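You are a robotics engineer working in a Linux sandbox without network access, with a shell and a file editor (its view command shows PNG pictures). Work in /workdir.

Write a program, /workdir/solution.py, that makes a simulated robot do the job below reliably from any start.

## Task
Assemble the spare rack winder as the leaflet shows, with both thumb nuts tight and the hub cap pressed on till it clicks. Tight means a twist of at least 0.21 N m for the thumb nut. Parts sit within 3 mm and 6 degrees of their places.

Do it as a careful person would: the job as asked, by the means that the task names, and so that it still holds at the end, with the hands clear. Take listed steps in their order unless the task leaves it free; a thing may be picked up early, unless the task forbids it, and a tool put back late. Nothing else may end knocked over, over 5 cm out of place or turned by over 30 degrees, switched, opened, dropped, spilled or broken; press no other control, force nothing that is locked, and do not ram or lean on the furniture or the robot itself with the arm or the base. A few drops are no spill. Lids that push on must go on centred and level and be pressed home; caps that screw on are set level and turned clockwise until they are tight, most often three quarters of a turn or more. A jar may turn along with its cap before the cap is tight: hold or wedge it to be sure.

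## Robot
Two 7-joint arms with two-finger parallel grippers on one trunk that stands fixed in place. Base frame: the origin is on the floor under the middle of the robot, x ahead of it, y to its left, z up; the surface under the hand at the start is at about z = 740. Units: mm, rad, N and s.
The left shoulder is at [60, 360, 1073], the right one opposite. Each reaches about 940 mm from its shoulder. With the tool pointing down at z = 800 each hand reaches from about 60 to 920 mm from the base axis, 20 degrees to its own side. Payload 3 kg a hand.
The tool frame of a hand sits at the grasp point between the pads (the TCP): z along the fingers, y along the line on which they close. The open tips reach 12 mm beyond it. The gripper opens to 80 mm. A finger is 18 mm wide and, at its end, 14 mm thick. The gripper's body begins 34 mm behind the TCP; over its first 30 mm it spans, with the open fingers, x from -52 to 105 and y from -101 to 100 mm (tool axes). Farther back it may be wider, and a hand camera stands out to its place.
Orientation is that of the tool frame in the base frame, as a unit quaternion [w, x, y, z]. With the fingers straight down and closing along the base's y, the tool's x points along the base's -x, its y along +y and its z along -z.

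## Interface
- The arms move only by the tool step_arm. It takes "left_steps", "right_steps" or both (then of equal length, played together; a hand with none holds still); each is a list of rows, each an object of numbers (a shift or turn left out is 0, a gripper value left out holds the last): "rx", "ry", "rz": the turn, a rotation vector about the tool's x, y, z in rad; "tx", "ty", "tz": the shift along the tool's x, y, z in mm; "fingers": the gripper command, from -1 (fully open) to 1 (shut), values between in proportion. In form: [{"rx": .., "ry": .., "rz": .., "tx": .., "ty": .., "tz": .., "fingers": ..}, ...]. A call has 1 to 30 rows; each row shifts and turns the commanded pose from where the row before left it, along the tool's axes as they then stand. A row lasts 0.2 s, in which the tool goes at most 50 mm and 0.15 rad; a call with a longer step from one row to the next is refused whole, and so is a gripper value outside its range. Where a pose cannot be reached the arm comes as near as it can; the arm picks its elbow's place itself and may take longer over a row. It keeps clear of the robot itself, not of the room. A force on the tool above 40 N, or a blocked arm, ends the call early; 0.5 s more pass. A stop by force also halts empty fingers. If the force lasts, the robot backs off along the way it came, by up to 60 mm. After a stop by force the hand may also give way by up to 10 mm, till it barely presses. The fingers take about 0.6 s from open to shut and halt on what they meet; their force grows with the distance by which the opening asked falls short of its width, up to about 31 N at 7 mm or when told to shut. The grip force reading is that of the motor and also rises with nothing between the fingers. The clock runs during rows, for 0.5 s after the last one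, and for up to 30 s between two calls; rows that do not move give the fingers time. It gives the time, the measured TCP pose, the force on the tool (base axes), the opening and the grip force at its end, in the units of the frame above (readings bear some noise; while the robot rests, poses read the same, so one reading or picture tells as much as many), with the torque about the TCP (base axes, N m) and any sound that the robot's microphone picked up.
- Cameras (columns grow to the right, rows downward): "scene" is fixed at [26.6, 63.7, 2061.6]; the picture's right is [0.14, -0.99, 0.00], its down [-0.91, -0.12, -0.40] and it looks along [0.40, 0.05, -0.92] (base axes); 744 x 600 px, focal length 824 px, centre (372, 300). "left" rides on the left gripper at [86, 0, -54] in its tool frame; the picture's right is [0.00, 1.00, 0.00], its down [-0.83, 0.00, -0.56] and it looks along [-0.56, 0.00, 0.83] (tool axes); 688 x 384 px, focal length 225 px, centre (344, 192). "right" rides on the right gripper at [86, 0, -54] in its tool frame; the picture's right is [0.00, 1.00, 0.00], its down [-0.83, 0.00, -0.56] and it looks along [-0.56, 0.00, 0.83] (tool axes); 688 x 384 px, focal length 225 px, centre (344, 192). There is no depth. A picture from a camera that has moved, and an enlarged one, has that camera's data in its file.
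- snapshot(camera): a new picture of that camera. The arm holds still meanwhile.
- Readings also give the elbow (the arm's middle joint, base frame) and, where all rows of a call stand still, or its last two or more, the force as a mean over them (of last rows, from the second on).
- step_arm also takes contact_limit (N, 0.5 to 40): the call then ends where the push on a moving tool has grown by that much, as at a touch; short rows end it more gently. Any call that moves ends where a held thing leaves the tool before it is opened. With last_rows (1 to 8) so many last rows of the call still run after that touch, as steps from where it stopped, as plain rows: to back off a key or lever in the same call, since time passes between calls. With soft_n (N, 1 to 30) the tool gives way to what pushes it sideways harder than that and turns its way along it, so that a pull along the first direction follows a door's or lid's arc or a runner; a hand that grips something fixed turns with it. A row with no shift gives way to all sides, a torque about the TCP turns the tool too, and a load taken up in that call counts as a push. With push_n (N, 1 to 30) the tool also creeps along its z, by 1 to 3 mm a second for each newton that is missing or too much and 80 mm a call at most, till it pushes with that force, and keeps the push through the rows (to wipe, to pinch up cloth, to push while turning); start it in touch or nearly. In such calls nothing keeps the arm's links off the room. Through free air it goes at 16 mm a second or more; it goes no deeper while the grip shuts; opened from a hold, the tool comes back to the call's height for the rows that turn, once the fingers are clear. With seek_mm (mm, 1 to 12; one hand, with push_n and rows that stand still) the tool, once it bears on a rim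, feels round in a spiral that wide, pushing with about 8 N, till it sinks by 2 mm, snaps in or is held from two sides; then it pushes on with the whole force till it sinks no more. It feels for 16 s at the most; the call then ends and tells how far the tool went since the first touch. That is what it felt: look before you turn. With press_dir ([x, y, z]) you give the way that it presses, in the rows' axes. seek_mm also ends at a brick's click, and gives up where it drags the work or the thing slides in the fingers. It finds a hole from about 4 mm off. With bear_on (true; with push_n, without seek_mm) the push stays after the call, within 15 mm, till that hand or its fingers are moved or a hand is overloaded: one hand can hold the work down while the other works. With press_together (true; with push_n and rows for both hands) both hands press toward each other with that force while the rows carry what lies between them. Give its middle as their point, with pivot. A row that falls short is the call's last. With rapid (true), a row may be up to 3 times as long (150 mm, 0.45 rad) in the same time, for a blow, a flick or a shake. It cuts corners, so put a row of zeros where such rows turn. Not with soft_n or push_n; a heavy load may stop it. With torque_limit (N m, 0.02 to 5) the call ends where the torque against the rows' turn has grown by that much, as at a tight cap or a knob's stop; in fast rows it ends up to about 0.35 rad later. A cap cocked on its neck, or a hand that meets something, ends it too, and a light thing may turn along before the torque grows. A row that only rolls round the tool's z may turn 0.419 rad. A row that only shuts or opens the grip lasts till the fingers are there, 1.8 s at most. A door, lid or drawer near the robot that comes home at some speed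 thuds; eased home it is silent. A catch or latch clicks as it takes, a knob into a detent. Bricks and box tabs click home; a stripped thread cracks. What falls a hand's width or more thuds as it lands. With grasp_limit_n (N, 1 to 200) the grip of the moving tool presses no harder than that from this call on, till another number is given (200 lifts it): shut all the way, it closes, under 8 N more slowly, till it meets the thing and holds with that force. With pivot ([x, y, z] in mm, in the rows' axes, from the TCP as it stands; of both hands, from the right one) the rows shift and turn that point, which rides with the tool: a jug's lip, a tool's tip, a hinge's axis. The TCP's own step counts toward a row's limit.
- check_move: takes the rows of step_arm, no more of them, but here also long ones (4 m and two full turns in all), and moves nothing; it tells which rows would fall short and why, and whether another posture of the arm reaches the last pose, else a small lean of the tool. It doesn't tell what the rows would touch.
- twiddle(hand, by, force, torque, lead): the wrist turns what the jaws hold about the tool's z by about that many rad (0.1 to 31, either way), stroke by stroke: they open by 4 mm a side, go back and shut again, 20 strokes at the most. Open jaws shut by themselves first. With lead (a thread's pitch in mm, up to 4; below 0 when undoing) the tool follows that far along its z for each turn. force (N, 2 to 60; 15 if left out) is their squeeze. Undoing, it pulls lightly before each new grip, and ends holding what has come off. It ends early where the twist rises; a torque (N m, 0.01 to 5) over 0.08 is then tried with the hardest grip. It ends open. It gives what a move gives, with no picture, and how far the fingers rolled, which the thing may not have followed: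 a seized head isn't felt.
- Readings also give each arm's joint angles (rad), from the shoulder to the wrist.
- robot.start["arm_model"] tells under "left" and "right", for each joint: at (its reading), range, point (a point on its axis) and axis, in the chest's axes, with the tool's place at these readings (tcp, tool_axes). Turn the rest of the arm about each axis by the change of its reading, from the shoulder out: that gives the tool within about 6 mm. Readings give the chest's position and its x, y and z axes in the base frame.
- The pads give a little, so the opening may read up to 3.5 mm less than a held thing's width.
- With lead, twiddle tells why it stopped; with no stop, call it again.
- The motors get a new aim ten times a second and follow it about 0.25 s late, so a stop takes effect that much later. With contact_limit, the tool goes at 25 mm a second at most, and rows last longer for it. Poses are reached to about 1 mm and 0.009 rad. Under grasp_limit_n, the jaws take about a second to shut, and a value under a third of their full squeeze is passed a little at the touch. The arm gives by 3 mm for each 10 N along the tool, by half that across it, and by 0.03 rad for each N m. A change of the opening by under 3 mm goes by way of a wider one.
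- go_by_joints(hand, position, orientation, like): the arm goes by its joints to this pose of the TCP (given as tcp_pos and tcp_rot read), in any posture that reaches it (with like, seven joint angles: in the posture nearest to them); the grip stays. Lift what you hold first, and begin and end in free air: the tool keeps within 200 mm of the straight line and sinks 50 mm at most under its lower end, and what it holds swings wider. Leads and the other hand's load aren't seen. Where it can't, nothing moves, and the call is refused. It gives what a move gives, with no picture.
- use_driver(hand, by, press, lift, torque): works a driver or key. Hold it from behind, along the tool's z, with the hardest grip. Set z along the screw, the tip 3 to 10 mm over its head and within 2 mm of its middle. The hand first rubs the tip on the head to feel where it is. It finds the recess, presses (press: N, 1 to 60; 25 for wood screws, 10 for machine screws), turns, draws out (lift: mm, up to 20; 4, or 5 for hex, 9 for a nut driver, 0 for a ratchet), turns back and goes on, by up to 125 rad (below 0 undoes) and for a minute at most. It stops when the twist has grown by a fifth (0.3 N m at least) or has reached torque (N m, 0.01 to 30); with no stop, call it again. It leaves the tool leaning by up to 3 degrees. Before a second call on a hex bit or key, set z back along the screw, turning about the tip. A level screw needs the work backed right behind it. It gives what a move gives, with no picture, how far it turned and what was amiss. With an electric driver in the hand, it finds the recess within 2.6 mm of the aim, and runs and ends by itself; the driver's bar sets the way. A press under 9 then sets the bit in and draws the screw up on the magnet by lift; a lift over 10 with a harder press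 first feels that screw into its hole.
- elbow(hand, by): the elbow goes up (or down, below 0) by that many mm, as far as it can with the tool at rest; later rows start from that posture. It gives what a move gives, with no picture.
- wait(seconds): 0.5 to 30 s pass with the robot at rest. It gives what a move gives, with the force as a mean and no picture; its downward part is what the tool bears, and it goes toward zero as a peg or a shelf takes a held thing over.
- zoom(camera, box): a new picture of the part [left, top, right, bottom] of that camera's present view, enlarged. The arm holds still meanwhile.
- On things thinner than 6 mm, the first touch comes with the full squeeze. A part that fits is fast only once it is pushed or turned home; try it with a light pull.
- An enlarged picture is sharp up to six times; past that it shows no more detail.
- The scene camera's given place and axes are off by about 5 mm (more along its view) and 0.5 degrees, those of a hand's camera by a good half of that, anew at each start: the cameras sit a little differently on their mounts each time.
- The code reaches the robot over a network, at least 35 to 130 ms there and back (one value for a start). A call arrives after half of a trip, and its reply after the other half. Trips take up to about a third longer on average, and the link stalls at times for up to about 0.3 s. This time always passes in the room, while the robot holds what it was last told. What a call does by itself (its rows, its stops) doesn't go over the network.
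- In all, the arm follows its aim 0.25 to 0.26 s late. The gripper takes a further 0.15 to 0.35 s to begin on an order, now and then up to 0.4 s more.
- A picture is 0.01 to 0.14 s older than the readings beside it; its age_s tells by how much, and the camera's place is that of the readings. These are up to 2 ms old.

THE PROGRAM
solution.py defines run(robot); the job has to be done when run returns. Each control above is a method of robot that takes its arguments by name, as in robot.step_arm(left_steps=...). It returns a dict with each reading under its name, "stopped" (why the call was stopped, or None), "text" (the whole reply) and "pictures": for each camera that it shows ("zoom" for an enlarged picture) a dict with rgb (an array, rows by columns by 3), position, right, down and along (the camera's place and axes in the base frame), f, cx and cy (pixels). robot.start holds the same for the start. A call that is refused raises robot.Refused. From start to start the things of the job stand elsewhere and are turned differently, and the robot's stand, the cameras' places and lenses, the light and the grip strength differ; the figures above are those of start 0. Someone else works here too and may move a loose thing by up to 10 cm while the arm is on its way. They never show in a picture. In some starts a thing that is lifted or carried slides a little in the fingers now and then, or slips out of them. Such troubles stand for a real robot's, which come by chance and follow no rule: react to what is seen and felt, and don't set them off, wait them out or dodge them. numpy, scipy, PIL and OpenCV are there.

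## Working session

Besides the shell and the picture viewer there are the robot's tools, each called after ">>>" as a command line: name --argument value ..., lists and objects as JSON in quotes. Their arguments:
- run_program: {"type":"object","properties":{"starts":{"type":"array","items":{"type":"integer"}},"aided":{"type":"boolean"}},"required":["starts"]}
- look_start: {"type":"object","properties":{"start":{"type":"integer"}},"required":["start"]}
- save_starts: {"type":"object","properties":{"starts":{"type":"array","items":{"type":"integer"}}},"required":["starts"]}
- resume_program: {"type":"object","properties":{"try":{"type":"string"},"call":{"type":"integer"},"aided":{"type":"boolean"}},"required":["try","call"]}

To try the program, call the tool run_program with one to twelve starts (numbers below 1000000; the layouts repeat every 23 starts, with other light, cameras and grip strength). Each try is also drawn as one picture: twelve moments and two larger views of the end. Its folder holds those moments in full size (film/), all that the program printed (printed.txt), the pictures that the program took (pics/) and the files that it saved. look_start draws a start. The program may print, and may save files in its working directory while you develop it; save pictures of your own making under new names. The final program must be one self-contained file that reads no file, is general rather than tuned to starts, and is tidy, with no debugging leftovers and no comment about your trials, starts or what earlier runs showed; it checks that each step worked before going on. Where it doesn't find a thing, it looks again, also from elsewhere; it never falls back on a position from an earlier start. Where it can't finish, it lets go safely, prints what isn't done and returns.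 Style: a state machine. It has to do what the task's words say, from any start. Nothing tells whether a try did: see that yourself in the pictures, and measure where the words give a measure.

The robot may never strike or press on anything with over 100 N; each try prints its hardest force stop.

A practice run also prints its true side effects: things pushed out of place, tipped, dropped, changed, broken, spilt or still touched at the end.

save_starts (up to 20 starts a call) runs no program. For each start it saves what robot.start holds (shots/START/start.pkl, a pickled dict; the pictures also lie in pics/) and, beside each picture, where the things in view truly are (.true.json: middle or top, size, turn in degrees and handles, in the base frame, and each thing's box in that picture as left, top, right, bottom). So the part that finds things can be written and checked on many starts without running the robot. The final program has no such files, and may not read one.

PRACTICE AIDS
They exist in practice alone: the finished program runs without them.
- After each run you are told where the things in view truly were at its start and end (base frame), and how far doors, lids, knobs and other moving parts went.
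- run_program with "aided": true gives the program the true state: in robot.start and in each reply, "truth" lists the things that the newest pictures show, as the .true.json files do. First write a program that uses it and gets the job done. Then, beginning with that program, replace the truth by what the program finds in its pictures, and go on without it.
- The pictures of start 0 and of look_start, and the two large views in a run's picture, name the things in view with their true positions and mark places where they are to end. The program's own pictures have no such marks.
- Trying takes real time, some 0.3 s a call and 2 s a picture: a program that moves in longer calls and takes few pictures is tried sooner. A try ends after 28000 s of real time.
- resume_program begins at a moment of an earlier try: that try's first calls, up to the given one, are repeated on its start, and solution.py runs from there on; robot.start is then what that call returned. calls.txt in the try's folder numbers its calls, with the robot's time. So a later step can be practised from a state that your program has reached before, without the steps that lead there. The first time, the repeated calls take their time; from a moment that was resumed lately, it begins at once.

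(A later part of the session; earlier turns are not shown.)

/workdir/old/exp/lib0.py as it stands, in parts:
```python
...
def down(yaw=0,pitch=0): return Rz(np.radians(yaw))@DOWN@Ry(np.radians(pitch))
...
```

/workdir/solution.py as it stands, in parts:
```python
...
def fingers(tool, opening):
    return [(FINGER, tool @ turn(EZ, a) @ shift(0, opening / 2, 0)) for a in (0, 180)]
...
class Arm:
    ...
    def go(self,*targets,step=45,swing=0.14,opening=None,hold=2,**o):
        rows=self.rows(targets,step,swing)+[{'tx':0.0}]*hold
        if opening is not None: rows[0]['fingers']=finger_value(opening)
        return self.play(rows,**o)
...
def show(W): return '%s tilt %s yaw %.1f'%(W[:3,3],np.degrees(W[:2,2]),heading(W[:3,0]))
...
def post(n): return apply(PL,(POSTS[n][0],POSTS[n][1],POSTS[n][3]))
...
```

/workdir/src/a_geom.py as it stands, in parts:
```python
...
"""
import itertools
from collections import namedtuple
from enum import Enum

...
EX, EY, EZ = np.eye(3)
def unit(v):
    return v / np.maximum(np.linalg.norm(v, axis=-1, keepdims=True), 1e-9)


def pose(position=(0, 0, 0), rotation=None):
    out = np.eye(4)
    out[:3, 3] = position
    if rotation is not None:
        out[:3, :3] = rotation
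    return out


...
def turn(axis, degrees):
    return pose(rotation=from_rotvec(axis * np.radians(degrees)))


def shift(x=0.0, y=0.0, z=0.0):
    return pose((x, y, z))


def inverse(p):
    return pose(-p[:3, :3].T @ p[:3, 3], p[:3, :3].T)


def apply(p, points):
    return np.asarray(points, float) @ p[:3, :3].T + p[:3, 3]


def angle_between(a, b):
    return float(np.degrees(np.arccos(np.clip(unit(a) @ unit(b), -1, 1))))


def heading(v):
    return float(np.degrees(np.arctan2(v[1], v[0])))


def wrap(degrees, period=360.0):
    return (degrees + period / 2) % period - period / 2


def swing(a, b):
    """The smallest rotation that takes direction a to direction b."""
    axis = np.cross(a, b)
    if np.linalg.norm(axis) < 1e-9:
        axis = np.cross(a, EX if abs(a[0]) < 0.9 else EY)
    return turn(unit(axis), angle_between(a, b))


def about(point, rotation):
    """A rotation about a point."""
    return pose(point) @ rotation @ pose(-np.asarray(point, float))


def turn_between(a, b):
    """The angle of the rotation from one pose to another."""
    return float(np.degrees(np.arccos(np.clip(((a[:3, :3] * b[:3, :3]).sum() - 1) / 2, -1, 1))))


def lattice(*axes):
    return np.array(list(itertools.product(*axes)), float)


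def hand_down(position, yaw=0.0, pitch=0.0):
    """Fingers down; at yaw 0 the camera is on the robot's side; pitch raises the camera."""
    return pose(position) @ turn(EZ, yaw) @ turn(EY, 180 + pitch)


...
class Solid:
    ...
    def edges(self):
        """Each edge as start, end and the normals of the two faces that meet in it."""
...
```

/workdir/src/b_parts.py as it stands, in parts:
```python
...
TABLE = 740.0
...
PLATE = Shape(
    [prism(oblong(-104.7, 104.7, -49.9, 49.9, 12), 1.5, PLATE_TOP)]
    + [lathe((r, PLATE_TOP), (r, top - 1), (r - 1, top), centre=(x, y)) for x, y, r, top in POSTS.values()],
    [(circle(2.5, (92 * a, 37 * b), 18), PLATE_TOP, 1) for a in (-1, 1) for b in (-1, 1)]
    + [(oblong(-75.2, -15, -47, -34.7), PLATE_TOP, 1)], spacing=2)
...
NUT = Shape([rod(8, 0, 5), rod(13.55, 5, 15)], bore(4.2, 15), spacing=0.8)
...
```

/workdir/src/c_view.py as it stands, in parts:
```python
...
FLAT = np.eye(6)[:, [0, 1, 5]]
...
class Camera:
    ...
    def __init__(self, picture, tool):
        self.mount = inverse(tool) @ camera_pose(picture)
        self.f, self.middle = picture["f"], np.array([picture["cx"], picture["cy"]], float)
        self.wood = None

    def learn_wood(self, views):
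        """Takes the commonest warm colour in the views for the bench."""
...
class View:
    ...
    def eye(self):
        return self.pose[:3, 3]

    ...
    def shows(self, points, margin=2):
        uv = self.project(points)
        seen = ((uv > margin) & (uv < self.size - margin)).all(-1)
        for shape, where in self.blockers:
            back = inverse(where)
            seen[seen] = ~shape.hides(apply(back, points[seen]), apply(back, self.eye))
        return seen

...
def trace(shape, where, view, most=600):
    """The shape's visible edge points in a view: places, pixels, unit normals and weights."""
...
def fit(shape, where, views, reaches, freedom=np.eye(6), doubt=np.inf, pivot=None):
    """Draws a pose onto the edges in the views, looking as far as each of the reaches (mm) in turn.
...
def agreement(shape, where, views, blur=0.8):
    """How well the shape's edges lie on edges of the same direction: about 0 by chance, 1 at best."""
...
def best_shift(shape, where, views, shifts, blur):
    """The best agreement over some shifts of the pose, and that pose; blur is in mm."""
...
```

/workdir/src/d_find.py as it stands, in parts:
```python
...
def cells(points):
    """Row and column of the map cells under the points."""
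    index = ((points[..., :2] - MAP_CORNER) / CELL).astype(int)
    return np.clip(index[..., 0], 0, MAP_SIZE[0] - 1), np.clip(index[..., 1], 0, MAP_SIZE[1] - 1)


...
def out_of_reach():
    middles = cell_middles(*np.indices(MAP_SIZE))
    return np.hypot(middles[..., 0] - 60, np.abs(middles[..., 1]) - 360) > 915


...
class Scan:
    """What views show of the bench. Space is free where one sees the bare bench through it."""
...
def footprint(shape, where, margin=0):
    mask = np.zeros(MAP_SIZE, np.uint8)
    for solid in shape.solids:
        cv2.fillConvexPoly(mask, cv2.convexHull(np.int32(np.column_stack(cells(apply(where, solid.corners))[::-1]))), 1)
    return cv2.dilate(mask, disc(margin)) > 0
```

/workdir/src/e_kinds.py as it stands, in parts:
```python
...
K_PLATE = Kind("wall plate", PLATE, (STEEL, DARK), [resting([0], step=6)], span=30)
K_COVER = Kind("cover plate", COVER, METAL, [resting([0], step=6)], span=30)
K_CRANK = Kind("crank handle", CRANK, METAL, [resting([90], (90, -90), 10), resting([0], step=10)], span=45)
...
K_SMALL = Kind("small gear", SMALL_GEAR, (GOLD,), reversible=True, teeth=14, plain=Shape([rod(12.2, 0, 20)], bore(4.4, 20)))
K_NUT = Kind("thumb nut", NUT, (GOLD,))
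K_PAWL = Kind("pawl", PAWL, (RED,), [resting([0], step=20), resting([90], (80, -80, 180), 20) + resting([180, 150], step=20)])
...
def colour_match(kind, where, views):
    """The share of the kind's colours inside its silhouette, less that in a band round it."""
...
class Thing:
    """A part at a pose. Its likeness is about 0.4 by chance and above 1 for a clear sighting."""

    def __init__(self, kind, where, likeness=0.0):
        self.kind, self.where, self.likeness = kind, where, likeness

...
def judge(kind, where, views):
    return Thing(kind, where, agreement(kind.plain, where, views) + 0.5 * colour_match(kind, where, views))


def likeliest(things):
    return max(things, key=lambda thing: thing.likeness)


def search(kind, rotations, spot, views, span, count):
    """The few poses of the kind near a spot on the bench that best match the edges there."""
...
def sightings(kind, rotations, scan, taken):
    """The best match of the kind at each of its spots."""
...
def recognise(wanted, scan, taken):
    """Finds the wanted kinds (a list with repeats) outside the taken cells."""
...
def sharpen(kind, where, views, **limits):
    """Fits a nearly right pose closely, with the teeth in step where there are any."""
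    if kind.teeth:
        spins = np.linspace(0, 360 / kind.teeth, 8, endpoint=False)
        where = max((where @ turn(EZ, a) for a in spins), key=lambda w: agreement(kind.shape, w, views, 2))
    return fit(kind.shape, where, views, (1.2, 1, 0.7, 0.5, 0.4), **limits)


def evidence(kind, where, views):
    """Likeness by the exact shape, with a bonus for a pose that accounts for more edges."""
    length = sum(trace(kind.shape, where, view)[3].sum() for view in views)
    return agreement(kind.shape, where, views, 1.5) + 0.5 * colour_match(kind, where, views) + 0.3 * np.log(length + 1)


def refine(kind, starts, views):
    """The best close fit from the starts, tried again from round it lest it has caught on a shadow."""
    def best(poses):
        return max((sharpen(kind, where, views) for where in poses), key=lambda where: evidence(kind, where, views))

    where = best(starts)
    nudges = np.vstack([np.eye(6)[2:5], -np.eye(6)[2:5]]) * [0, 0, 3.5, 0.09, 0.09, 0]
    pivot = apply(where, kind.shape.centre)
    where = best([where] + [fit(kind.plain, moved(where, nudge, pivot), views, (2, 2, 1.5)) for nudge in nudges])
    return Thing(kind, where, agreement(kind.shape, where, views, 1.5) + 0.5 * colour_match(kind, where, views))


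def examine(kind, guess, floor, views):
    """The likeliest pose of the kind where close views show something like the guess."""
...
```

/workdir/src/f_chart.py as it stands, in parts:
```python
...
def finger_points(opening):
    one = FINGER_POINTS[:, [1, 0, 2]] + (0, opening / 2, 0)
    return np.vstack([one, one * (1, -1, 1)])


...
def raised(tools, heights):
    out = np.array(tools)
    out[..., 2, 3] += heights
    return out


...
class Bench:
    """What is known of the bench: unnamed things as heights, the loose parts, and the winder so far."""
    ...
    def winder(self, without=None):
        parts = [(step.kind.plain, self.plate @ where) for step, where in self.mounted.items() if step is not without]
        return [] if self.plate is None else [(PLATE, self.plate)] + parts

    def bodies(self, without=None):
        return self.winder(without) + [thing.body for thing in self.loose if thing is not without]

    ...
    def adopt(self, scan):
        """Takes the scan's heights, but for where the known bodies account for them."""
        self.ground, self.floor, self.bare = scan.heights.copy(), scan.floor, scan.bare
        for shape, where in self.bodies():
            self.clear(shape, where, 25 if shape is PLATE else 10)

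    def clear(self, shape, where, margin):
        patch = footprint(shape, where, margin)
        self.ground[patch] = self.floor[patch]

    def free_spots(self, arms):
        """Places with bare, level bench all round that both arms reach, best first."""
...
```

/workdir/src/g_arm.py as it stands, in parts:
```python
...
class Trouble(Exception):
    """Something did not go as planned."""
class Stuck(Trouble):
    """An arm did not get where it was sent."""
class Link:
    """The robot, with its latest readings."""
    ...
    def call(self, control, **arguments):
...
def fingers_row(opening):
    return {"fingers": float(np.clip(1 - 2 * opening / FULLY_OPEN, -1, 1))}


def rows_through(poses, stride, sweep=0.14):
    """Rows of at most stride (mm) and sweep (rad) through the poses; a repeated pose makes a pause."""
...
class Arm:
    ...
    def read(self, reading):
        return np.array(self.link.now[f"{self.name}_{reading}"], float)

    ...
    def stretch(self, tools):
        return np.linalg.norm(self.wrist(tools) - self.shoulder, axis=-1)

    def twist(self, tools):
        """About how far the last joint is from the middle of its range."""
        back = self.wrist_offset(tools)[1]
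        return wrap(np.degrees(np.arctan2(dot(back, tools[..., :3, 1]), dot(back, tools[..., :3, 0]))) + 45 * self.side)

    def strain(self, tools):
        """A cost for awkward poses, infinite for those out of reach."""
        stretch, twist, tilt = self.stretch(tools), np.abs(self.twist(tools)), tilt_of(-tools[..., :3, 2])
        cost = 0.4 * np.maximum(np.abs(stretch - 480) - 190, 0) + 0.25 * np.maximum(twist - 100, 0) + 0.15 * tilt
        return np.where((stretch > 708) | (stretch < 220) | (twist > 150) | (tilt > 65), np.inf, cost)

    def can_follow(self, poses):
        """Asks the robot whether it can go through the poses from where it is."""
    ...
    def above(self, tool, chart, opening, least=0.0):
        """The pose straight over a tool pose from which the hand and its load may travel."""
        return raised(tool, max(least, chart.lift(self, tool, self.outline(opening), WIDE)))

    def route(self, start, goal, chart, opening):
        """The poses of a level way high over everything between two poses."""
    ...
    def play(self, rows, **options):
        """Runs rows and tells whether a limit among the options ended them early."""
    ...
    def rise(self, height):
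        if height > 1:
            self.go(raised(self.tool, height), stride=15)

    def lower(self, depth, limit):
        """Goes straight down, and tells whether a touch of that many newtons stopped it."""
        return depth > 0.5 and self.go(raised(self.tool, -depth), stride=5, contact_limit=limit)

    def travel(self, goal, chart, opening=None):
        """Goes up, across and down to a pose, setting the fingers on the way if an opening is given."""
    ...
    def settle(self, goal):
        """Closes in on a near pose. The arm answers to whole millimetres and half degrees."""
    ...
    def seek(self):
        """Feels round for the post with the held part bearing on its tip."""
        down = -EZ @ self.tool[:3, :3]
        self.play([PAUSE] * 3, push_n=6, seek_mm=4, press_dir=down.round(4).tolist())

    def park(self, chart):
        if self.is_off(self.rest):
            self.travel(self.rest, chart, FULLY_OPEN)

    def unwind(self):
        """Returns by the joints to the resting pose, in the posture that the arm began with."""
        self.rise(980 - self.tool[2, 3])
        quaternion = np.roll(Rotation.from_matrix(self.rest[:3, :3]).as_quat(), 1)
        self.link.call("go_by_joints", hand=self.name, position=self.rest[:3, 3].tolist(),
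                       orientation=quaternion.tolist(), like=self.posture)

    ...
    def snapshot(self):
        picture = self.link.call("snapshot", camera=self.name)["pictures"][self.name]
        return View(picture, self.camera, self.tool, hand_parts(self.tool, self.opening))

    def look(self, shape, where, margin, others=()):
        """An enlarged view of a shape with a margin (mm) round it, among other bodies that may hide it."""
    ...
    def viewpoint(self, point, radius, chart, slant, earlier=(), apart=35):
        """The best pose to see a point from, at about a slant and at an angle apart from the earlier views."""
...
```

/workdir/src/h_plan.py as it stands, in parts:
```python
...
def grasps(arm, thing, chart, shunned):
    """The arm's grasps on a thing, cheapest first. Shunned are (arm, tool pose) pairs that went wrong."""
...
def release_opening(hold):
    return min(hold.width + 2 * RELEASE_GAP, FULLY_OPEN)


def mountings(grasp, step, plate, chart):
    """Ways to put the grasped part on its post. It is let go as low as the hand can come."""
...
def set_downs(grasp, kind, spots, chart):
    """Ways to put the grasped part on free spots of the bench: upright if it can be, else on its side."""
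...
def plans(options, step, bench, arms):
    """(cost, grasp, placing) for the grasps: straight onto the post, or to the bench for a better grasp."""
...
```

```bash
cd /workdir && cat > src/i_pose.py <<'E'
# --------------------------------------------------------------------------
# Following known things by sight
# --------------------------------------------------------------------------

def lying_flat(where):
    return shift(*where[:2, 3], TABLE) @ turn(EZ, heading(where[:3, 0]))


def straightened(thing):
    """The thing, set exactly on end if it is seen nearly so."""
    axis = thing.where[:3, 2]
    end = EZ * np.sign(axis[2])
    where = about(thing.centre, swing(axis, end)) @ thing.where if angle_between(axis, end) < 6 else thing.where
    return Thing(thing.kind, where, thing.likeness, examined=True)


def follow_plate(where, views, span=5):
    """The wall plate's pose, sought within a span (mm) of where it was, and how well the views agree."""
    across = np.linspace(-span, span, 2 * int(span ** 0.65) + 1)
    blur = (across[1] - across[0]) / 2
    starts = [best_shift(PLATE, where @ turn(EZ, a), views, lattice(across, across, [0]), blur)
              for a in np.arange(-(span // 12), span // 12 + 1) * 4]
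    starts = [where] + [start for _, start in sorted(starts, key=lambda entry: -entry[0])[:3]]
    fits = [fit(PLATE, start, views, (2 * blur, 2, 2, 1.5, 1, 0.7, 0.5), FLAT) for start in starts]
    return max(((agreement(PLATE, where, views), where) for where in fits), key=by_cost)[::-1]


def follow_loose(thing, view):
    """A thing on the bench as one more view shows it."""
    freedom = FLAT[:, :2] if thing.kind.round else FLAT
    where = fit(thing.kind.plain, thing.where, [view], (3, 2.5, 2, 1.5, 1), freedom)
    return judge(thing.kind, where, [view])


def follow_held(kind, grasp, view):
    """The held part. It may have slid between the pads, or turned about the line on which they close."""
    axes, views = view.tool[:3, :3], [view]
    guess = view.tool @ grasp.held
    pivot = apply(guess, (grasp.hold.x, 0, grasp.hold.at))
    limits = dict(freedom=np.kron(np.eye(2), axes), doubt=np.array([2, 0.5, 2, 0.015, 0.04, 0.05]))
    slides = lattice(range(-8, 9, 2), [0], range(-6, 13, 2)) @ axes.T
    starts = [best_shift(kind.plain, about(pivot, turn(axes[:, 1], a)) @ guess, views, slides, 1)[1]
              for a in (0, -10, 10, -20, 20, -32, 32)]

    def settled(start):
        at = apply(start, (grasp.hold.x, 0, grasp.hold.at))
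        return sharpen(kind, fit(kind.plain, start, views, (2, 2, 1.5), pivot=at, **limits), views, pivot=at, **limits)

    def merit(where):
        slid = np.linalg.norm(apply(where, (grasp.hold.x, 0, grasp.hold.at)) - pivot)
        return evidence(kind, where, views) - 0.01 * slid - 0.004 * angle_between(where[:3, 2], guess[:3, 2])

    return appraise(kind, max(map(settled, [guess] + starts), key=merit), views)


def follow_mounted(step, plate, views):
    """The step's part at whatever height and spin it has on its post."""
    kind, place = step.kind, plate @ step.place
    spins = np.arange(0, 360, 5) if kind in (K_PAWL, K_CRANK) else [0]
    rises = np.arange(0, step.gates[0] - step.seat, 1.0)[:, None] * EZ
    starts = [best_shift(kind.plain, place @ turn(EZ, a), views, rises, 1.5 if len(spins) > 1 else 0.7) for a in spins]
    starts = [place] + [start for _, start in sorted(starts, key=lambda entry: -entry[0])[:3]]
    limits = dict(doubt=np.array([0.05, 0.05, 5, 0.002, 0.002, 0.2]))
    fits = [sharpen(kind, fit(kind.plain, start, views, (2.5, 2, 1.5), pivot=start[:3, 3], **limits), views,
                    pivot=start[:3, 3], **limits) for start in starts]
    return likeliest(appraise(kind, where, views) for where in fits)
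E
cat > src/j_job.py <<'E'
# --------------------------------------------------------------------------
# The state machine
# --------------------------------------------------------------------------

State = Enum("State", "FIND_PLATE CALIBRATE SURVEY CHOOSE INSPECT PLAN GRASP CARRY ALIGN INSERT PRESS RELEASE "
                      "SET_DOWN CHECK SCREW TIGHTEN ADJUST RELOCATE ADVANCE RECOVER LET_GO FINISH DONE")
LOOK_ALIKES = {K_NUT: (K_NUT, K_SMALL), K_SMALL: (K_SMALL, K_NUT)}
TIGHT_TORQUE, PRESS_FORCE = 0.31, 28.0
STROKE = 124.0
PATIENCE = 90


class Job:
    """Each state is a method that does its work and returns the next state."""

    def __init__(self, robot):
        self.link = Link(robot)
        self.arms = [Arm(self.link, "left"), Arm(self.link, "right")]
        self.arm = self.arms[0]
        self.bench = Bench()
        self.agenda = list(AGENDA)
        self.done = set()       # steps that were seen to be right
        self.fastened = set()   # steps whose nut was felt tight, or whose cap was heard to click
        self.views = []         # views that are kept for the next state
        self.thing = self.grip = self.placing = self.trouble = None
        self.holding = self.clamped = False
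        self.begin_step()

    def begin_step(self):
        self.visits = dict.fromkeys(State, 0)
        self.shunned, self.refuted, self.gate = [], [], 0

    @property
    def step(self):
        return self.agenda[0]

    def run(self):
        state = State.FIND_PLATE
        while state is not State.DONE:
            self.visits[state] += 1
            weary = sum(self.visits.values()) > PATIENCE or self.visits[State.SURVEY] > 5
            if weary and state not in (State.ADVANCE, State.FINISH):
                state = State.FINISH if self.visits[State.LET_GO] else State.LET_GO
                self.visits[State.LET_GO] += 1
            state = self.perform(state)
        for step in dict.fromkeys(AGENDA):
            if step not in self.done:
                print(f"Not done: {step}.")

    def perform(self, state):
        try:
            return getattr(self, state.name.lower())()
        except Trouble as trouble:
            print(f"{state.name.lower()}: {trouble}")
            self.trouble = trouble
            return State.DONE if state is State.FINISH else State.RECOVER

    # Helpers

    def use(self, arm):
        """Makes an arm the working one, with the other out of its way."""
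        for other in self.arms:
            if other is not arm:
                self.arm = other
                other.park(self.bench.chart())
        self.arm = arm
        return arm

    def arms_in_turn(self):
        for arm in sorted(self.arms, key=lambda arm: arm is not self.arm):
            yield self.use(arm)

    def handier_arm(self, point):
        return self.use(min(self.arms, key=lambda arm: max(arm.stretch(hand_down(point)), 660) - (arm is self.arm)))

    def snapshot_from(self, tool):
        """A whole picture from a pose, or from the nearest one that is safe and within reach."""
        chart = self.bench.chart()
        while self.arm.stretch(tool) > 690:
            tool = pose(20 * unit((self.arm.shoulder - tool[:3, 3]) * (1, 1, 0))) @ tool
        self.arm.travel(self.arm.above(tool, chart, FULLY_OPEN), chart, FULLY_OPEN)
        return self.arm.snapshot()

    def view_of(self, body, margin, slant, earlier=(), others=(), apart=35):
        """An enlarged view of a body from a good viewpoint."""
        (shape, where), chart = body, self.bench.chart()
        point = apply(where, shape.centre)
        radius = np.linalg.norm((apply(where, shape.corners) - point)[:, :2], axis=1).max() + 4
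        self.arm.travel(self.arm.viewpoint(point, radius, chart, slant, earlier, apart), chart, FULLY_OPEN)
        return self.arm.look(shape, where, margin, others)

    def watch_plate(self, others=()):
        """Brings the wall plate's pose up to date from where the hand is, and tells whether it was there."""
        view = self.arm.look(PLATE, self.bench.plate, 8, self.bench.bodies()[1:] + list(others))
        where, match = follow_plate(self.bench.plate, [view])
        if match > 0.3:
            self.bench.plate = where
        return match > 0.3

    def watch_held(self):
        """Brings the held part's pose in the hand up to date."""
        arm, kind = self.arm, self.step.kind
        if abs(arm.opening - self.grip.hold.width + 1) > 5:
            raise Trouble(f"the {kind.name} is no longer in the fingers")
        view = arm.look(kind.shape, arm.tool @ self.grip.held, 12)
        self.thing = follow_held(kind, self.grip, view)
        self.carry_as(inverse(arm.tool) @ self.thing.where)

    def carry_as(self, held):
        self.grip = self.grip._replace(held=held)
        self.arm.load = apply(held, self.step.kind.shape.sample)

    def close_on(self, tool, hold):
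        """Comes down on a part from straight above and grips it; tells whether it is held as it should be."""
        arm, opening = self.arm, self.arm.opening
        arm.settle(raised(tool, arm.tool[2, 3] - tool[2, 3]))
        self.clamped = True
        arm.lower(arm.tool[2, 3] - tool[2, 3], 6)
        if arm.tool[2, 3] > tool[2, 3] + 3:
            return False
        arm.grip(0)
        if -5 < arm.opening - hold.width < 3:
            return True
        arm.grip(opening)
        return False

    def withdraw(self, opening):
        """Opens the fingers and takes the hand straight up, clear of everything."""
        arm = self.arm
        if arm.opening < opening - 2:
            arm.grip(opening)
        arm.load, self.holding = np.zeros((0, 3)), False
        arm.rise(arm.above(arm.tool, self.bench.chart(), opening, 20)[2, 3] - arm.tool[2, 3])
        self.clamped = False

    def way(self, start, tool, opening, chart):
        """The poses on the way from a start over the bench and down to a tool pose."""
        return self.arm.route(start, tool, chart, opening) + [tool]

    # Getting to know the bench

    def find_plate(self):
        """Looks down on the middle of the bench with both hands, from other places each time."""
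        offset = 45 * turn(EZ, 140 * self.visits[State.FIND_PLATE])[:3, 0] * (self.visits[State.FIND_PLATE] > 1)
        self.bench.plate, self.views = None, []
        for arm in self.arms_in_turn():
            views = [self.snapshot_from(hand_down(offset + (560, y * arm.side, 960))) for y in (270, 90)]
            arm.camera.learn_wood(views)
            self.views += views
        scan = Scan(self.views)
        plates = [plate for plate in sightings(K_PLATE, K_PLATE.rests[0], scan, out_of_reach()) if plate.likeness > 0.5]
        if not plates:
            return State.FIND_PLATE
        self.bench.plate = lying_flat(likeliest(plates).where)
        self.bench.adopt(scan)
        return State.CALIBRATE

    def calibrate(self):
        """Fits both cameras' mounts on the wall plate, trying it both ways round."""
        plate, cameras = self.bench.plate, [arm.camera for arm in self.arms]
        views = [view for view in self.views if view.shows(apply(plate, PLATE.sample)).mean() > 0.6]
        for _ in self.arms_in_turn():
            own = []
            for _ in range(3):
                own.append(self.view_of((PLATE, plate), 15, 38, own, apart=42))
            views += own
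        given, results = [camera.mount for camera in cameras], []
        for half_turn in (0, 180):
            where = calibrate(PLATE, plate @ turn(EZ, half_turn), views, (10, 10, 8, 8, 6, 6, 4, 4, 3, 2, 1.5, 1, 1, 0.7))
            matches = [agreement(PLATE, where, [view]) for view in views]
            results.append((np.mean(matches), min(matches), where, [camera.mount for camera in cameras]))
            for camera, mount in zip(cameras, given):
                camera.mount = mount
        mean, worst, self.bench.plate, mounts = max(results, key=by_cost)
        self.views = []
        if mean < 0.45 or worst < 0.25:
            return State.FIND_PLATE
        for camera, mount in zip(cameras, mounts):
            camera.mount, camera.calibrated = mount, True
        return State.SURVEY

    def survey(self):
        """Sweeps the bench with both cameras and recognises the parts that are still needed."""
        bench, again = self.bench, self.visits[State.SURVEY] - 1
        x, y = bench.plate[:2, 3] + (15, 50) * turn(EZ, 140 * again)[:2, 0] * (again > 0)
        near = [hand_down((min(x - 110, 520), y, 945), pitch=25)] * 3
        far = [hand_down((x + 50, y, 935))] * 3
        views = []
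        for arm in self.arms_in_turn():
            own = [self.snapshot_from(shift(y=arm.side * out) @ tool)
                   for tool, out in zip(far + near, (110, 340, 560, 560, 340, 110))]
            arm.camera.learn_wood(own)
            views += own
        scan = Scan(views)
        taken = scan.furniture & ~footprint(PLATE, bench.plate, 10) | out_of_reach()
        for shape, where in bench.winder()[again % 2:]:
            taken |= footprint(shape, where, 4)
        for thing in self.refuted:
            taken |= footprint(*thing.body)
        self.refuted = self.refuted[-2:] * (again % 3 != 2)
        bench.loose = recognise([step.kind for step in set(AGENDA) - set(bench.mounted)], scan, taken)
        bench.adopt(scan)
        return State.CHOOSE

    def relocate(self):
        """Looks for the wall plate from higher up and elsewhere, since it is not where it was."""
        bench, arm, views = self.bench, self.arm, []
        arm.rise(TABLE + 200 - arm.tool[2, 3])
        for sideways in (-60, 60):
            tool = raised(arm.tool, 0) if self.holding else hand_down(bench.plate[:3, 3] + (-90, 0, 220))
            arm.travel(shift(-20, sideways) @ tool, bench.chart())
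            views.append(arm.snapshot())
        where, _ = follow_plate(bench.plate, views, span=120)
        for view in views:
            view.blockers += [(step.kind.plain, where @ place) for step, place in bench.mounted.items()]
        where, match = follow_plate(where, views)
        if match < 0.3:
            return State.RELOCATE
        bench.plate = where
        bench.clear(PLATE, where, 10)
        return State.CARRY if self.holding else State.CHOOSE

    # Fetching a part

    def choose(self):
        """Picks the part for the step: of two alike, the one on the side of its post."""
        bench, step = self.bench, self.step
        if step in bench.mounted:
            return State.CHECK
        things = [thing for thing in bench.loose if thing.kind is step.kind]
        things = things or [thing for thing in bench.loose
                            if thing.kind in LOOK_ALIKES.get(step.kind, ()) and not thing.examined]
        if not things:
            return State.SURVEY
        self.thing = max(things, key=lambda thing: apply(inverse(bench.plate), thing.centre)[0] * step.place[0, 3])
        return State.INSPECT

    def inspect(self):
        """Looks closely at the chosen thing from two sides, or from three when in doubt."""
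        bench, thing, views = self.bench, self.thing, []
        self.handier_arm(thing.centre)
        for slant in (20, 45, 35):
            views.append(self.view_of(thing.body, 16, slant, views, bench.bodies(without=thing)))
            if len(views) > 1:
                seen = likeliest(examine(kind, thing, bench.floor[cells(thing.centre)], views)
                                 for kind in LOOK_ALIKES.get(thing.kind, [thing.kind]))
                if not 0.35 < seen.likeness < 0.62:
                    break
        bench.loose.remove(thing)
        if seen.likeness < 0.5:
            print(f"The {thing.kind.name} is not where it seemed to be.")
            self.refuted.append(thing)
            return State.SURVEY
        self.thing = straightened(seen)
        bench.loose.append(self.thing)
        bench.clear(*self.thing.body, 10 + 15 * self.visits[State.PLAN] * (self.grip is None))
        return State.PLAN if seen.kind is self.step.kind else State.CHOOSE

    def plan(self):
        """Finds the cheapest grasp and placing that the robot says it can reach."""
        chart, failed = self.bench.chart(), []
        options = [grasp for arm in self.arms for grasp in grasps(arm, self.thing, chart, self.shunned)]
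        options = sorted((grasp._replace(cost=grasp.cost + 5 * (grasp.arm is not self.arm)) for grasp in options),
                         key=by_cost)
        self.grip = None
        for _, grasp, placing in plans(options, self.step, self.bench, self.arms):
            if len(failed) > 15:
                break
            if any(arm is grasp.arm and max(turn_between(a, grasp.tool), turn_between(b, placing.tool)) < 25
                   for arm, a, b in failed):
                continue
            arm = self.use(grasp.arm)
            if arm.can_follow(self.way(arm.tool, grasp.tool, grasp.opening, chart)
                              + self.way(grasp.tool, placing.tool, grasp.opening, chart)):
                self.grip = grasp
                return State.GRASP
            failed.append((arm, grasp.tool, placing.tool))
        raise Stuck(f"there is no way to take the {self.thing.kind.name}")

    def grasp(self):
        """Checks from above that the part is still there, then grips and lifts it."""
        bench, arm, grip, thing = self.bench, self.arm, self.grip, self.thing
        chart = bench.chart()
        arm.travel(arm.above(grip.tool, chart, grip.opening, 25), chart, grip.opening)
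        seen = follow_loose(thing, arm.look(*thing.body, 10, bench.bodies(without=thing)))
        if seen.likeness < 0.5 and self.visits[State.GRASP] % 3:
            print(f"The {thing.kind.name} does not show under the hand.")
            return State.INSPECT
        where = seen.where if seen.likeness >= 0.5 else thing.where
        tool = pose((where @ inverse(grip.held))[:3, 3], grip.tool[:3, :3])
        if not self.close_on(tool, grip.hold):
            print(f"The fingers did not close on the {thing.kind.name}.")
            self.shunned.append((arm, grip.tool))
            self.withdraw(0)
            return State.INSPECT
        bench.loose.remove(thing)
        held = inverse(arm.tool) @ where
        self.carry_as(shift(y=-apply(held, (grip.hold.x, 0, grip.hold.at))[1]) @ held)
        self.holding, self.clamped = True, False
        arm.rise(arm.above(arm.tool, bench.chart(), arm.opening, 40)[2, 3] - arm.tool[2, 3])
        return State.CARRY

    def carry(self):
        """Sees how the part lies in the fingers and takes it over its post, or else over a free spot."""
        bench, arm, step = self.bench, self.arm, self.step
        self.watch_held()
        chart, grip = bench.chart(), self.grip._replace(tool=arm.tool)
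        for find in (lambda: mountings(grip, step, bench.plate, chart) * (self.gate >= 0),
                     lambda: set_downs(grip, step.kind, bench.free_spots(self.arms), chart)):
            for self.placing in sorted(find(), key=by_cost)[:8]:
                if arm.can_follow(self.way(arm.tool, self.placing.tool, arm.opening, chart)):
                    arm.travel(arm.above(self.placing.tool, chart, arm.opening, 20), chart)
                    self.gate = 0
                    return State.ALIGN if self.placing.step else State.SET_DOWN
        raise Stuck(f"there is nowhere to put the {step.kind.name}")

    def set_down(self):
        """Lowers the held part onto the bench, to be taken again in a better way."""
        arm = self.arm
        self.watch_held()
        arm.lower(arm.tool[2, 3] - self.placing.tool[2, 3] + 1, 4)
        self.thing = Thing(self.step.kind, arm.tool @ self.grip.held)
        self.bench.loose.append(self.thing)
        self.withdraw(release_opening(self.grip.hold) + 6)
        self.shunned = []
        return State.INSPECT

    # Putting it on

    def align(self):
        """Brings the part's bore just over the next tip, by sight of the part and of the wall plate."""
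        bench, arm, step = self.bench, self.arm, self.step
        self.watch_held()
        if not self.watch_plate([self.thing.body]):
            return State.RELOCATE
        part = self.thing.where
        goal = raised(bench.plate @ step.place @ turn(EZ, self.placing.spin), step.gates[self.gate] + 3 - step.seat)
        correction = swing(part[:3, 2], EZ)
        spin = 0 if step.kind.round else wrap(heading(goal[:3, 0]) - heading((correction @ part)[:3, 0]))
        tilt = angle_between(part[:3, 2], EZ)
        if tilt > 8 or abs(spin) > 10 or np.linalg.norm((goal - part)[:2, 3]) > 15:
            return State.CARRY
        if tilt < (1 if step.kind is K_COVER else 2):
            correction = np.eye(4)
        tool = pose(goal[:3, 3]) @ turn(EZ, spin) @ correction @ pose(-part[:3, 3]) @ arm.tool
        height = arm.tool[2, 3] - tool[2, 3]
        if height > 12:
            arm.go(raised(tool, height))
            if arm.lower(height, 6):
                raise Trouble("the hand met something on its way down")
        arm.settle(tool)
        return State.INSERT

    def insert(self):
        """Lowers the part over the tip, feeling round for it if the part lands on it."""
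        arm, step, tip = self.arm, self.step, TABLE + self.step.gates[self.gate]

        def bottom():
            return (arm.tool @ self.grip.held)[2, 3]

        last = self.gate == len(step.gates) - 1
        aim = (self.placing.tool @ self.grip.held)[2, 3] if last else TABLE + step.gates[self.gate + 1] + 4
        aim += 3.5 * (step is CAP_STEP)
        engaged = max(tip - 8, aim + 2.5)
        if arm.lower(bottom() - aim, 10) and bottom() > engaged:
            arm.seek()
            arm.rise(aim - bottom() if step.kind is not K_NUT else 0)
        if arm.opening < self.grip.hold.width - 6:
            raise Trouble(f"the {step.kind.name} is no longer in the fingers")
        if bottom() > engaged:
            print(f"The {step.kind.name} did not go on.")
            arm.rise(tip + 10 - bottom())
            self.gate = -1 if self.visits[State.INSERT] % 5 == 0 else self.gate
            return State.CARRY if self.gate < 0 else State.ALIGN
        if not last:
            self.gate += 1
            return State.ALIGN
        self.bench.mounted[step] = inverse(self.bench.plate) @ arm.tool @ self.grip.held
        arm.load, self.holding, self.clamped = np.zeros((0, 3)), False, True
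        return State.PRESS if step is CAP_STEP else State.RELEASE

    def press(self):
        """Presses the gripped cap down, a millimetre at a time, until it is heard to click."""
        arm, rest = self.arm, self.arm.read("force")[2]
        for _ in range(20):
            arm.go(raised(arm.tool, -1))
            if re.search(r"heard:.*(snap|click)", self.link.now["text"]):
                self.fastened.add(self.step)
                break
            if arm.read("force")[2] > PRESS_FORCE + min(rest, 0) + 3 * (self.visits[State.PRESS] - 1):
                break
        return State.RELEASE

    def release(self):
        self.withdraw(release_opening(self.grip.hold))
        return State.CHECK

    def check(self):
        """Measures by sight where the step's part sits, and decides what it still needs."""
        bench, step, views = self.bench, self.step, []
        low = bench.plate @ step.place @ turn(EZ, heading(bench.mounted[step][:3, 0]) - (step.spin or 0))
        self.handier_arm(low[:3, 3])
        for slant in (40, 30, 50):
            views.append(self.view_of((step.kind.plain, low), 22, slant, views, bench.winder(without=step)))
            if len(views) == 1 and not self.watch_plate():
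                return State.RELOCATE
            seen = follow_mounted(step, bench.plate, views)
            place = inverse(bench.plate) @ seen.where
            high = place[2, 3] - step.seat
            askew = 0 if step.spin is None else wrap(heading(place[:3, 0]) - step.spin)
            expected = step.kind is K_NUT and step not in self.fastened or high < 1.8
            if seen.likeness > 0.6 and (expected or len(views) > 1):
                break
        if seen.likeness < 0.4:
            print(f"The {step} does not show.")
            if step in self.done:
                return State.ADVANCE
            del bench.mounted[step]
            return State.SURVEY
        bench.mounted[step] = place
        self.done.discard(step)
        if step.kind is K_NUT:
            return State.ADVANCE if step in self.fastened and high < 1.8 else State.SCREW
        if high > 1.8 or abs(askew) > 3 or step is CAP_STEP and step not in self.fastened:
            return State.ADJUST
        return State.ADVANCE

    def adjust(self):
        """Grips the part on its post, turns it toward its place (a round one just a little), and pushes it down."""
        bench, step = self.bench, self.step
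        place = bench.mounted[step]
        thing = Thing(step.kind, bench.plate @ place)
        angle = 13.0 if step.spin is None else np.clip(wrap(step.spin - heading(place[:3, 0])), -95, 95)
        sweep = np.array([about(thing.where[:3, 3], turn(EZ, a)) for a in np.linspace(0, angle, int(abs(angle) / 5) + 2)])
        chart, around, options = bench.chart(), bench.chart(without=step), []
        capped = step is CRANK_STEP and CAP_STEP in bench.mounted
        for arm in self.arms:
            for grasp in [grasp for grasp in grasps(arm, thing, chart, self.shunned) if grasp.hold.x or not capped][:300]:
                tools = sweep @ grasp.tool
                lift = around.lift(arm, tools, finger_points(grasp.opening), TIGHT)
                if lift.max() < 0.5 and np.ptp(arm.twist(tools)) < 180:
                    options.append((grasp.cost + arm.strain(tools).max() + 5 * (arm is not self.arm), grasp, -lift[-1]))
        for cost, grasp, room in sorted(options, key=by_cost)[:8]:
            arm = self.use(grasp.arm)
            way = self.way(arm.tool, grasp.tool, grasp.opening, chart) + list(sweep @ grasp.tool)
            if cost < np.inf and arm.can_follow(way):
                break
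        else:
            raise Stuck(f"there is no way to take hold of the {step}")
        self.grip = grasp
        arm.travel(arm.above(grasp.tool, chart, grasp.opening, 25), chart, grasp.opening)
        if not self.close_on(grasp.tool, grasp.hold):
            self.shunned.append((arm, grasp.tool))
            self.withdraw(0)
            return State.CHECK
        if step is CAP_STEP:
            return State.PRESS
        arm.play(rows_through(sweep @ arm.tool, 10, 0.1) + [PAUSE], contact_limit=8)
        if place[2, 3] > step.seat + 1.8:
            arm.lower(min(place[2, 3] - step.seat + 1, room), 10)
        bench.mounted[step] = place @ turn(EZ, angle)
        return State.RELEASE

    # The thumb nuts

    def over_nut(self, yaw):
        nut = self.bench.plate @ self.bench.mounted[self.step]
        hold = HOLDS[K_NUT][0]
        return hand_down(nut[:3, 3] + (hold.at + hold.depth) * EZ, heading(self.bench.plate[:3, 0]) + yaw)

    def screw(self):
        """Runs the nut down its stud, stroke by stroke, till it resists. The fingers stay clear of the shaft."""
        bench, step, hold = self.bench, self.step, HOLDS[K_NUT][0]
        self.fastened.discard(step)
        strokes = [(arm.strain(np.array([self.over_nut(middle + a) for a in (STROKE / 2, 0, -STROKE / 2)])).sum()
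                    + 5 * (arm is not self.arm), arm, middle) for arm in self.arms for middle in (0, 180)]
        cost, arm, middle = min(strokes, key=by_cost)
        if cost == np.inf:
            raise Stuck(f"the {step} is out of reach")
        self.use(arm)
        first, opening, chart = middle + STROKE / 2, hold.width + 13, bench.chart()
        self.grip = Grasp(0, arm, self.over_nut(first), opening, hold, 0, None)
        arm.travel(arm.above(self.over_nut(first), chart, opening, 25), chart, opening)
        if not self.watch_plate():
            return State.RELOCATE
        if not self.close_on(self.over_nut(first), hold):
            return State.RELEASE
        for stroke in range(36):
            height = bench.mounted[step][2, 3]
            count = 6 if height > step.seat + 1.3 else 12
            rows = [{"rz": float(np.radians(STROKE) / count), "tz": 0.43 / count}] * count
            push = [{"tz": 1.0}] * int(height > THREAD_START - 1)
            resisted = arm.play([fingers_row(0)] + push + rows, torque_limit=0.12)
            back = np.radians(arm.twist(arm.tool) - arm.twist(self.over_nut(first)))
            count = int(abs(back) / 0.37) + 1
            arm.play([fingers_row(opening)] + [{"rz": float(back / count)}] * count + [{"tz": -1.0}] * len(push) + [PAUSE])
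            bench.mounted[step] = raised(bench.mounted[step], -0.43)
            if resisted or stroke % 2 == 0:
                self.watch_nut()
                arm.settle(self.over_nut(first))
            if resisted:
                return State.TIGHTEN
        raise Trouble(f"the {step} does not run down")

    def watch_nut(self):
        bench, step = self.bench, self.step
        if not self.watch_plate():
            raise Trouble("the wall plate is not where it was")
        view = self.arm.look(NUT, bench.plate @ bench.mounted[step], 8)
        height = (inverse(bench.plate) @ follow_mounted(step, bench.plate, [view]).where)[2, 3]
        expected = bench.mounted[step][2, 3]
        bench.mounted[step] = raised(step.place, np.clip(height, expected - 1, expected + 1.5) - step.seat)

    def tighten(self):
        """Turns on in small steps until the wrist feels the nut tight."""
        arm, torques = self.arm, []
        arm.grip(0)
        slack = arm.read("wrist_torque")[2]
        for _ in range(40):
            arm.play([{"rz": 0.04}, PAUSE])
            torques.append(arm.read("wrist_torque")[2])
            if min(torques[-2:]) > TIGHT_TORQUE and len(torques) > 1:
                self.fastened.add(self.step)
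                break
        return State.RELEASE

    # Going on, and what to do about trouble

    def advance(self):
        step = self.agenda.pop(0)
        if step not in self.done:
            print(f"In place: {step}.")
        self.done.add(step)
        self.begin_step()
        return State.CHOOSE if self.agenda else State.FINISH

    def recover(self):
        """Gets the hand clear, and works out from the fingers whether a part is still held."""
        arm = self.arm
        self.link.call("wait", seconds=1)
        if self.holding and arm.opening < self.grip.hold.width - 6:
            print(f"The {self.step.kind.name} has slipped out of the fingers.")
            self.withdraw(0)
            return State.SURVEY
        if self.holding:
            arm.rise(arm.above(arm.tool, self.bench.chart(), arm.opening, 25)[2, 3] - arm.tool[2, 3])
        else:
            self.withdraw(release_opening(self.grip.hold) if self.clamped else 0)
        if isinstance(self.trouble, Stuck):
            self.trouble = None
            arm.unwind()
        if self.holding:
            return State.CARRY
        return State.CHOOSE if arm.camera.calibrated else State.FIND_PLATE

    def let_go(self):
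        """Gives up: a held part is put on the bench, and the hand is taken clear."""
        if self.holding:
            self.gate = -1
            if self.carry() is State.SET_DOWN:
                self.set_down()
        else:
            self.withdraw(release_opening(self.grip.hold) if self.clamped else 0)
        return State.FINISH

    def finish(self):
        if self.holding:
            self.arm.lower(self.arm.tool[2, 3] - TABLE, 4)
            self.withdraw(release_opening(self.grip.hold))
        self.use(self.arm).park(self.bench.chart())
        return State.DONE


def run(robot):
    Job(robot).run()
E
python - <<'E'
p='/workdir/src/a_geom.py'; s=open(p).read()
s=s.replace("import itertools\n","import itertools\nimport re\n")
open(p,'w').write(s)
p='/workdir/src/c_view.py'; s=open(p).read()
s=s.replace("        self.wood = None\n","        self.wood, self.calibrated = None, False\n")
open(p,'w').write(s)
p='/workdir/src/e_kinds.py'; s=open(p).read()
s=s.replace("""    def __init__(self, kind, where, likeness=0.0):
        self.kind, self.where, self.likeness = kind, where, likeness""","""    def __init__(self, kind, where, likeness=0.0, examined=False):
        self.kind, self.where, self.likeness, self.examined = kind, where, likeness, examined""")
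s=s.replace("""    return Thing(kind, where, agreement(kind.shape, where, views, 1.5) + 0.5 * colour_match(kind, where, views))
""","""    return appraise(kind, where, views)
""")
s=s.replace('''def evidence(kind, where, views):
    """Likeness by the exact shape, with a bonus for a pose that accounts for more edges."""
    length = sum(trace(kind.shape, where, view)[3].sum() for view in views)
    return agreement(kind.shape, where, views, 1.5) + 0.5 * colour_match(kind, where, views) + 0.3 * np.log(length + 1)
''','''def appraise(kind, where, views):
    """The thing with its likeness by the exact shape, for enlarged views."""
    return Thing(kind, where, agreement(kind.shape, where, views, 1.5) + 0.5 * colour_match(kind, where, views))


def evidence(kind, where, views):
    """Likeness with a bonus for a pose that accounts for more edges."""
    length = sum(trace(kind.shape, where, view)[3].sum() for view in views)
    return appraise(kind, where, views).likeness + 0.3 * np.log(length + 1)
''')
open(p,'w').write(s)
E
grep -h "fine\|^[0-9]* 0.36" runs/01[345]_start0/printed.txt | tail -32 | cut -c1-170; ls runs/01[0-5]_start0/*.pkl | xargs -n1 basename | tr '\n' ' '; ls runs/009_start0/*.pkl runs/008_start0/*.pkl | xargs -n1 basename | tr '\n' ' '
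```

```text
   fine [ 0.01 -0.02  0.07] [ 2.6  3.9 -0.8] 51.59133086213663 ['stops so far: 1, the hardest at 40 N']
   fine [ 0.04 -0.21  0.25] [ 1.8  3.6 -2.1] 49.797313119099364 ['stops so far: 1, the hardest at 40 N']
   fine [ 0.33 -0.26  0.5 ] [-1.6  1.9 -1.8] 48.1586553109168 ['stops so far: 1, the hardest at 40 N']
0 0.36 t 433.7 [ 0.31 -0.17 70.63] [-3.5 -1.8  0.9] [ 0.22  0.15 -0.05] 25.6 28.238395770017735 None
1 0.36 t 439.9 [ 0.49  0.07 71.93] [ 2.4 -0.2  0.3] [ 0.07 -0.04 -0.05] 25.6 28.35072081203543 None
2 0.36 t 444.6 [ 0.4  -0.26 70.93] [-0.3  0.9 -0.4] [0.06 0.01 0.  ] 24.9 28.239549626376895 None
3 0.36 t 450.1 [ 0.65 -1.11 70.83] [-0.8 -0.7  3.2] [0.06 0.01 0.01] 26.1 28.602164664511836 None
4 0.36 t 454.8 [ 0.52 -1.02 70.03] [2.6 0.5 1.6] [ 0.02 -0.03  0.03] 26.3 28.37938054692579 None
5 0.36 t 460.7 [ 0.37 -0.58 68.83] [0.2 0.8 0.2] [0.03 0.02 0.  ] 27.4 28.489477853578716 None
6 0.36 t 466.3 [ 0.72 -0.34 68.93] [3.2 0.2 0.8] [ 0.15  0.09 -0.01] 26.8 28.128421748175583 None
7 0.36 t 471.6 [ 0.05 -0.3  68.03] [3.3 0.2 0.1] [ 0.13  0.16 -0.04] 25.5 27.877600464481052 None
8 0.36 t 476.6 [-0.15 -0.7  67.53] [-0.7 -0.3  2.2] [-0.01  0.   -0.03] 25.5 28.489047444340457 None
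9 0.36 t 482.8 [ 0.95  0.03 67.43] [-1.2 -1.   0.6] [0.1  0.09 0.01] 25.8 28.12855776384444 None
10 0.36 t 487.6 [-0.27 -0.61 66.33] [-1.6  0.3  0. ] [ 0.06 -0.01  0.05] 26.6 28.378210688545757 None
11 0.36 t 493.9 [-0.04 -1.23 67.63] [-0.4 -1.2 -0.5] [0.2  0.09 0.  ] 27.4 28.35027939241593 None
12 0.36 t 498.7 [ 0.1  -1.35 66.73] [-2.8 -3.9  1.5] [ 0.    0.16 -0.01] 25.4 27.877222435082142 None
13 0.36 t 505.4 [ 0.57 -0.54 64.43] [-1.   0.9  0.5] [ 0.05  0.   -0.04] 25.5 28.378546526600577 None
14 0.36 t 510.1 [ 0.05 -0.75 63.23] [-3.3 -1.7  1.8] [0.06 0.08 0.01] 26.7 28.017373548163945 None
15 0.36 t 516.4 [ 0.9   0.11 65.13] [ 0.6 -1.1  0. ] [ 0.25  0.12 -0.03] 27.3 28.239687953684342 None
16 0.36 t 521.3 [ 1.09  0.34 64.73] [-0.2 -0.7  0.8] [-0.04 -0.06 -0.03] 27.0 28.239675825233736 None
17 0.36 t 526.0 [-0.29 -0.16 64.42] [-0.4  1.3 -0.2] [-0.08 -0.11  0.09] 25.7 102.17747200993115 stopped in row 5 (right hand): the torque grew by the amount asked; the c
   fine [0.11 0.02 0.09] [-0.5 -1.2 -0.5] 100.22556959048738 []
   fine [ 0.03 -0.01  0.12] [-0.2 -0.8  1.8] 97.86452865157258 []
   fine [-0.07 -0.09  0.24] [-2.8 -1.9  1.9] 95.51343617207 []
   fine [ 0.01 -0.09  0.22] [ 0.3  0.4 -0.8] 93.32310234600774 []
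   fine [-0.07  0.1   0.28] [ 1.5  0.4 -0.3] 91.13458955706065 []
   fine [-0.09  0.08  0.38] [-1.3 -1.1  0.7] 88.86541044293936 []
   fine [-0.08  0.09  0.32] [-3.6 -1.3  1.6] 86.92163874372855 []
   fine [-0.07  0.12  0.4 ] [-3.7 -0.4  0.8] 84.4859839839539 []
   fine [-0.02 -0.09  0.38] [-3.2  0.4 -0.3] 81.97114530939518 []
   fine [0.   0.09 0.4 ] [-1.  -0.1 -3.2] 80.02181510327955 []
my_cover_a.pkl my_cover_b.pkl my_cover_c.pkl my_cover_d.pkl my_pl0.pkl my_pl1.pkl my_pl2.pkl my_pl3.pkl my_pl4.pkl my_pl5.pkl my_pl6.pkl my_pl7.pkl my_pl8.pkl my_pl9.pkl my_s_0.8.pkl my_s_1.3.pkl my_s_1.8.pkl my_s_2.4.pkl my_sleeve1_a.pkl my_sleeve1_b.pkl my_sleeve1_c.pkl my_sleeve2_a.pkl my_sleeve2_b.pkl my_sleeve2_c.pkl my_ss_1.5.pkl my_ss_3.pkl my_n0.pkl my_n1.pkl my_n2.pkl my_n3.pkl my_n4.pkl my_n5.pkl my_n6.pkl my_n7.pkl my_nut1_a.pkl my_nut1_b.pkl my_nut1_c.pkl my_pl0.pkl my_cap_a.pkl my_cap_b.pkl my_cap_c.pkl my_cap_d.pkl my_cap_e.pkl my_crank_a.pkl my_crank_b.pkl my_crank_c.pkl my_crank_d.pkl my_crank_e.pkl my_crank_f.pkl my_nut1_a.pkl my_nut1_b.pkl my_nut1_c.pkl my_nut1_end.pkl my_nut1_t0.pkl my_nut1_t3.pkl my_pl0.pkl my_pl1.pkl my_pl2.pkl my_pl3.pkl my_end.pkl my_nut1_a.pkl my_nut1_b.pkl my_nut1_c.pkl my_pl0.pkl my_pl1.pkl my_pl2.pkl my_pl3.pkl my_t0.pkl my_t1.pkl my_t2.pkl my_end.pkl my_nut1_a.pkl my_nut1_b.pkl my_nut1_c.pkl my_pl0.pkl my_pl1.pkl my_t0.pkl my_t10.pkl my_t12.pkl my_t14.pkl my_t16.pkl my_t2.pkl my_t4.pkl my_t6.pkl my_t8.pkl my_pl0.pkl my_after0.pkl my_after1.pkl my_after2.pkl my_after3.pkl my_after4.pkl my_after5.pkl my_drum1_a.pkl my_drum1_b.pkl my_drum1_c.pkl my_drum1_d.pkl my_drum2_a.pkl my_drum2_b.pkl my_drum2_c.pkl my_drum2_d.pkl my_large_a.pkl my_large_b.pkl my_large_c.pkl my_large_d.pkl my_pawl_a.pkl my_pawl_b.pkl my_pawl_c.pkl my_pawl_d.pkl my_ratchet_a.pkl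 my_ratchet_b.pkl my_ratchet_c.pkl my_ratchet_d.pkl my_small_a.pkl my_small_b.pkl my_small_c.pkl my_small_d.pkl ls: cannot access 'runs/009_start0/*.pkl': No such file or directory
```

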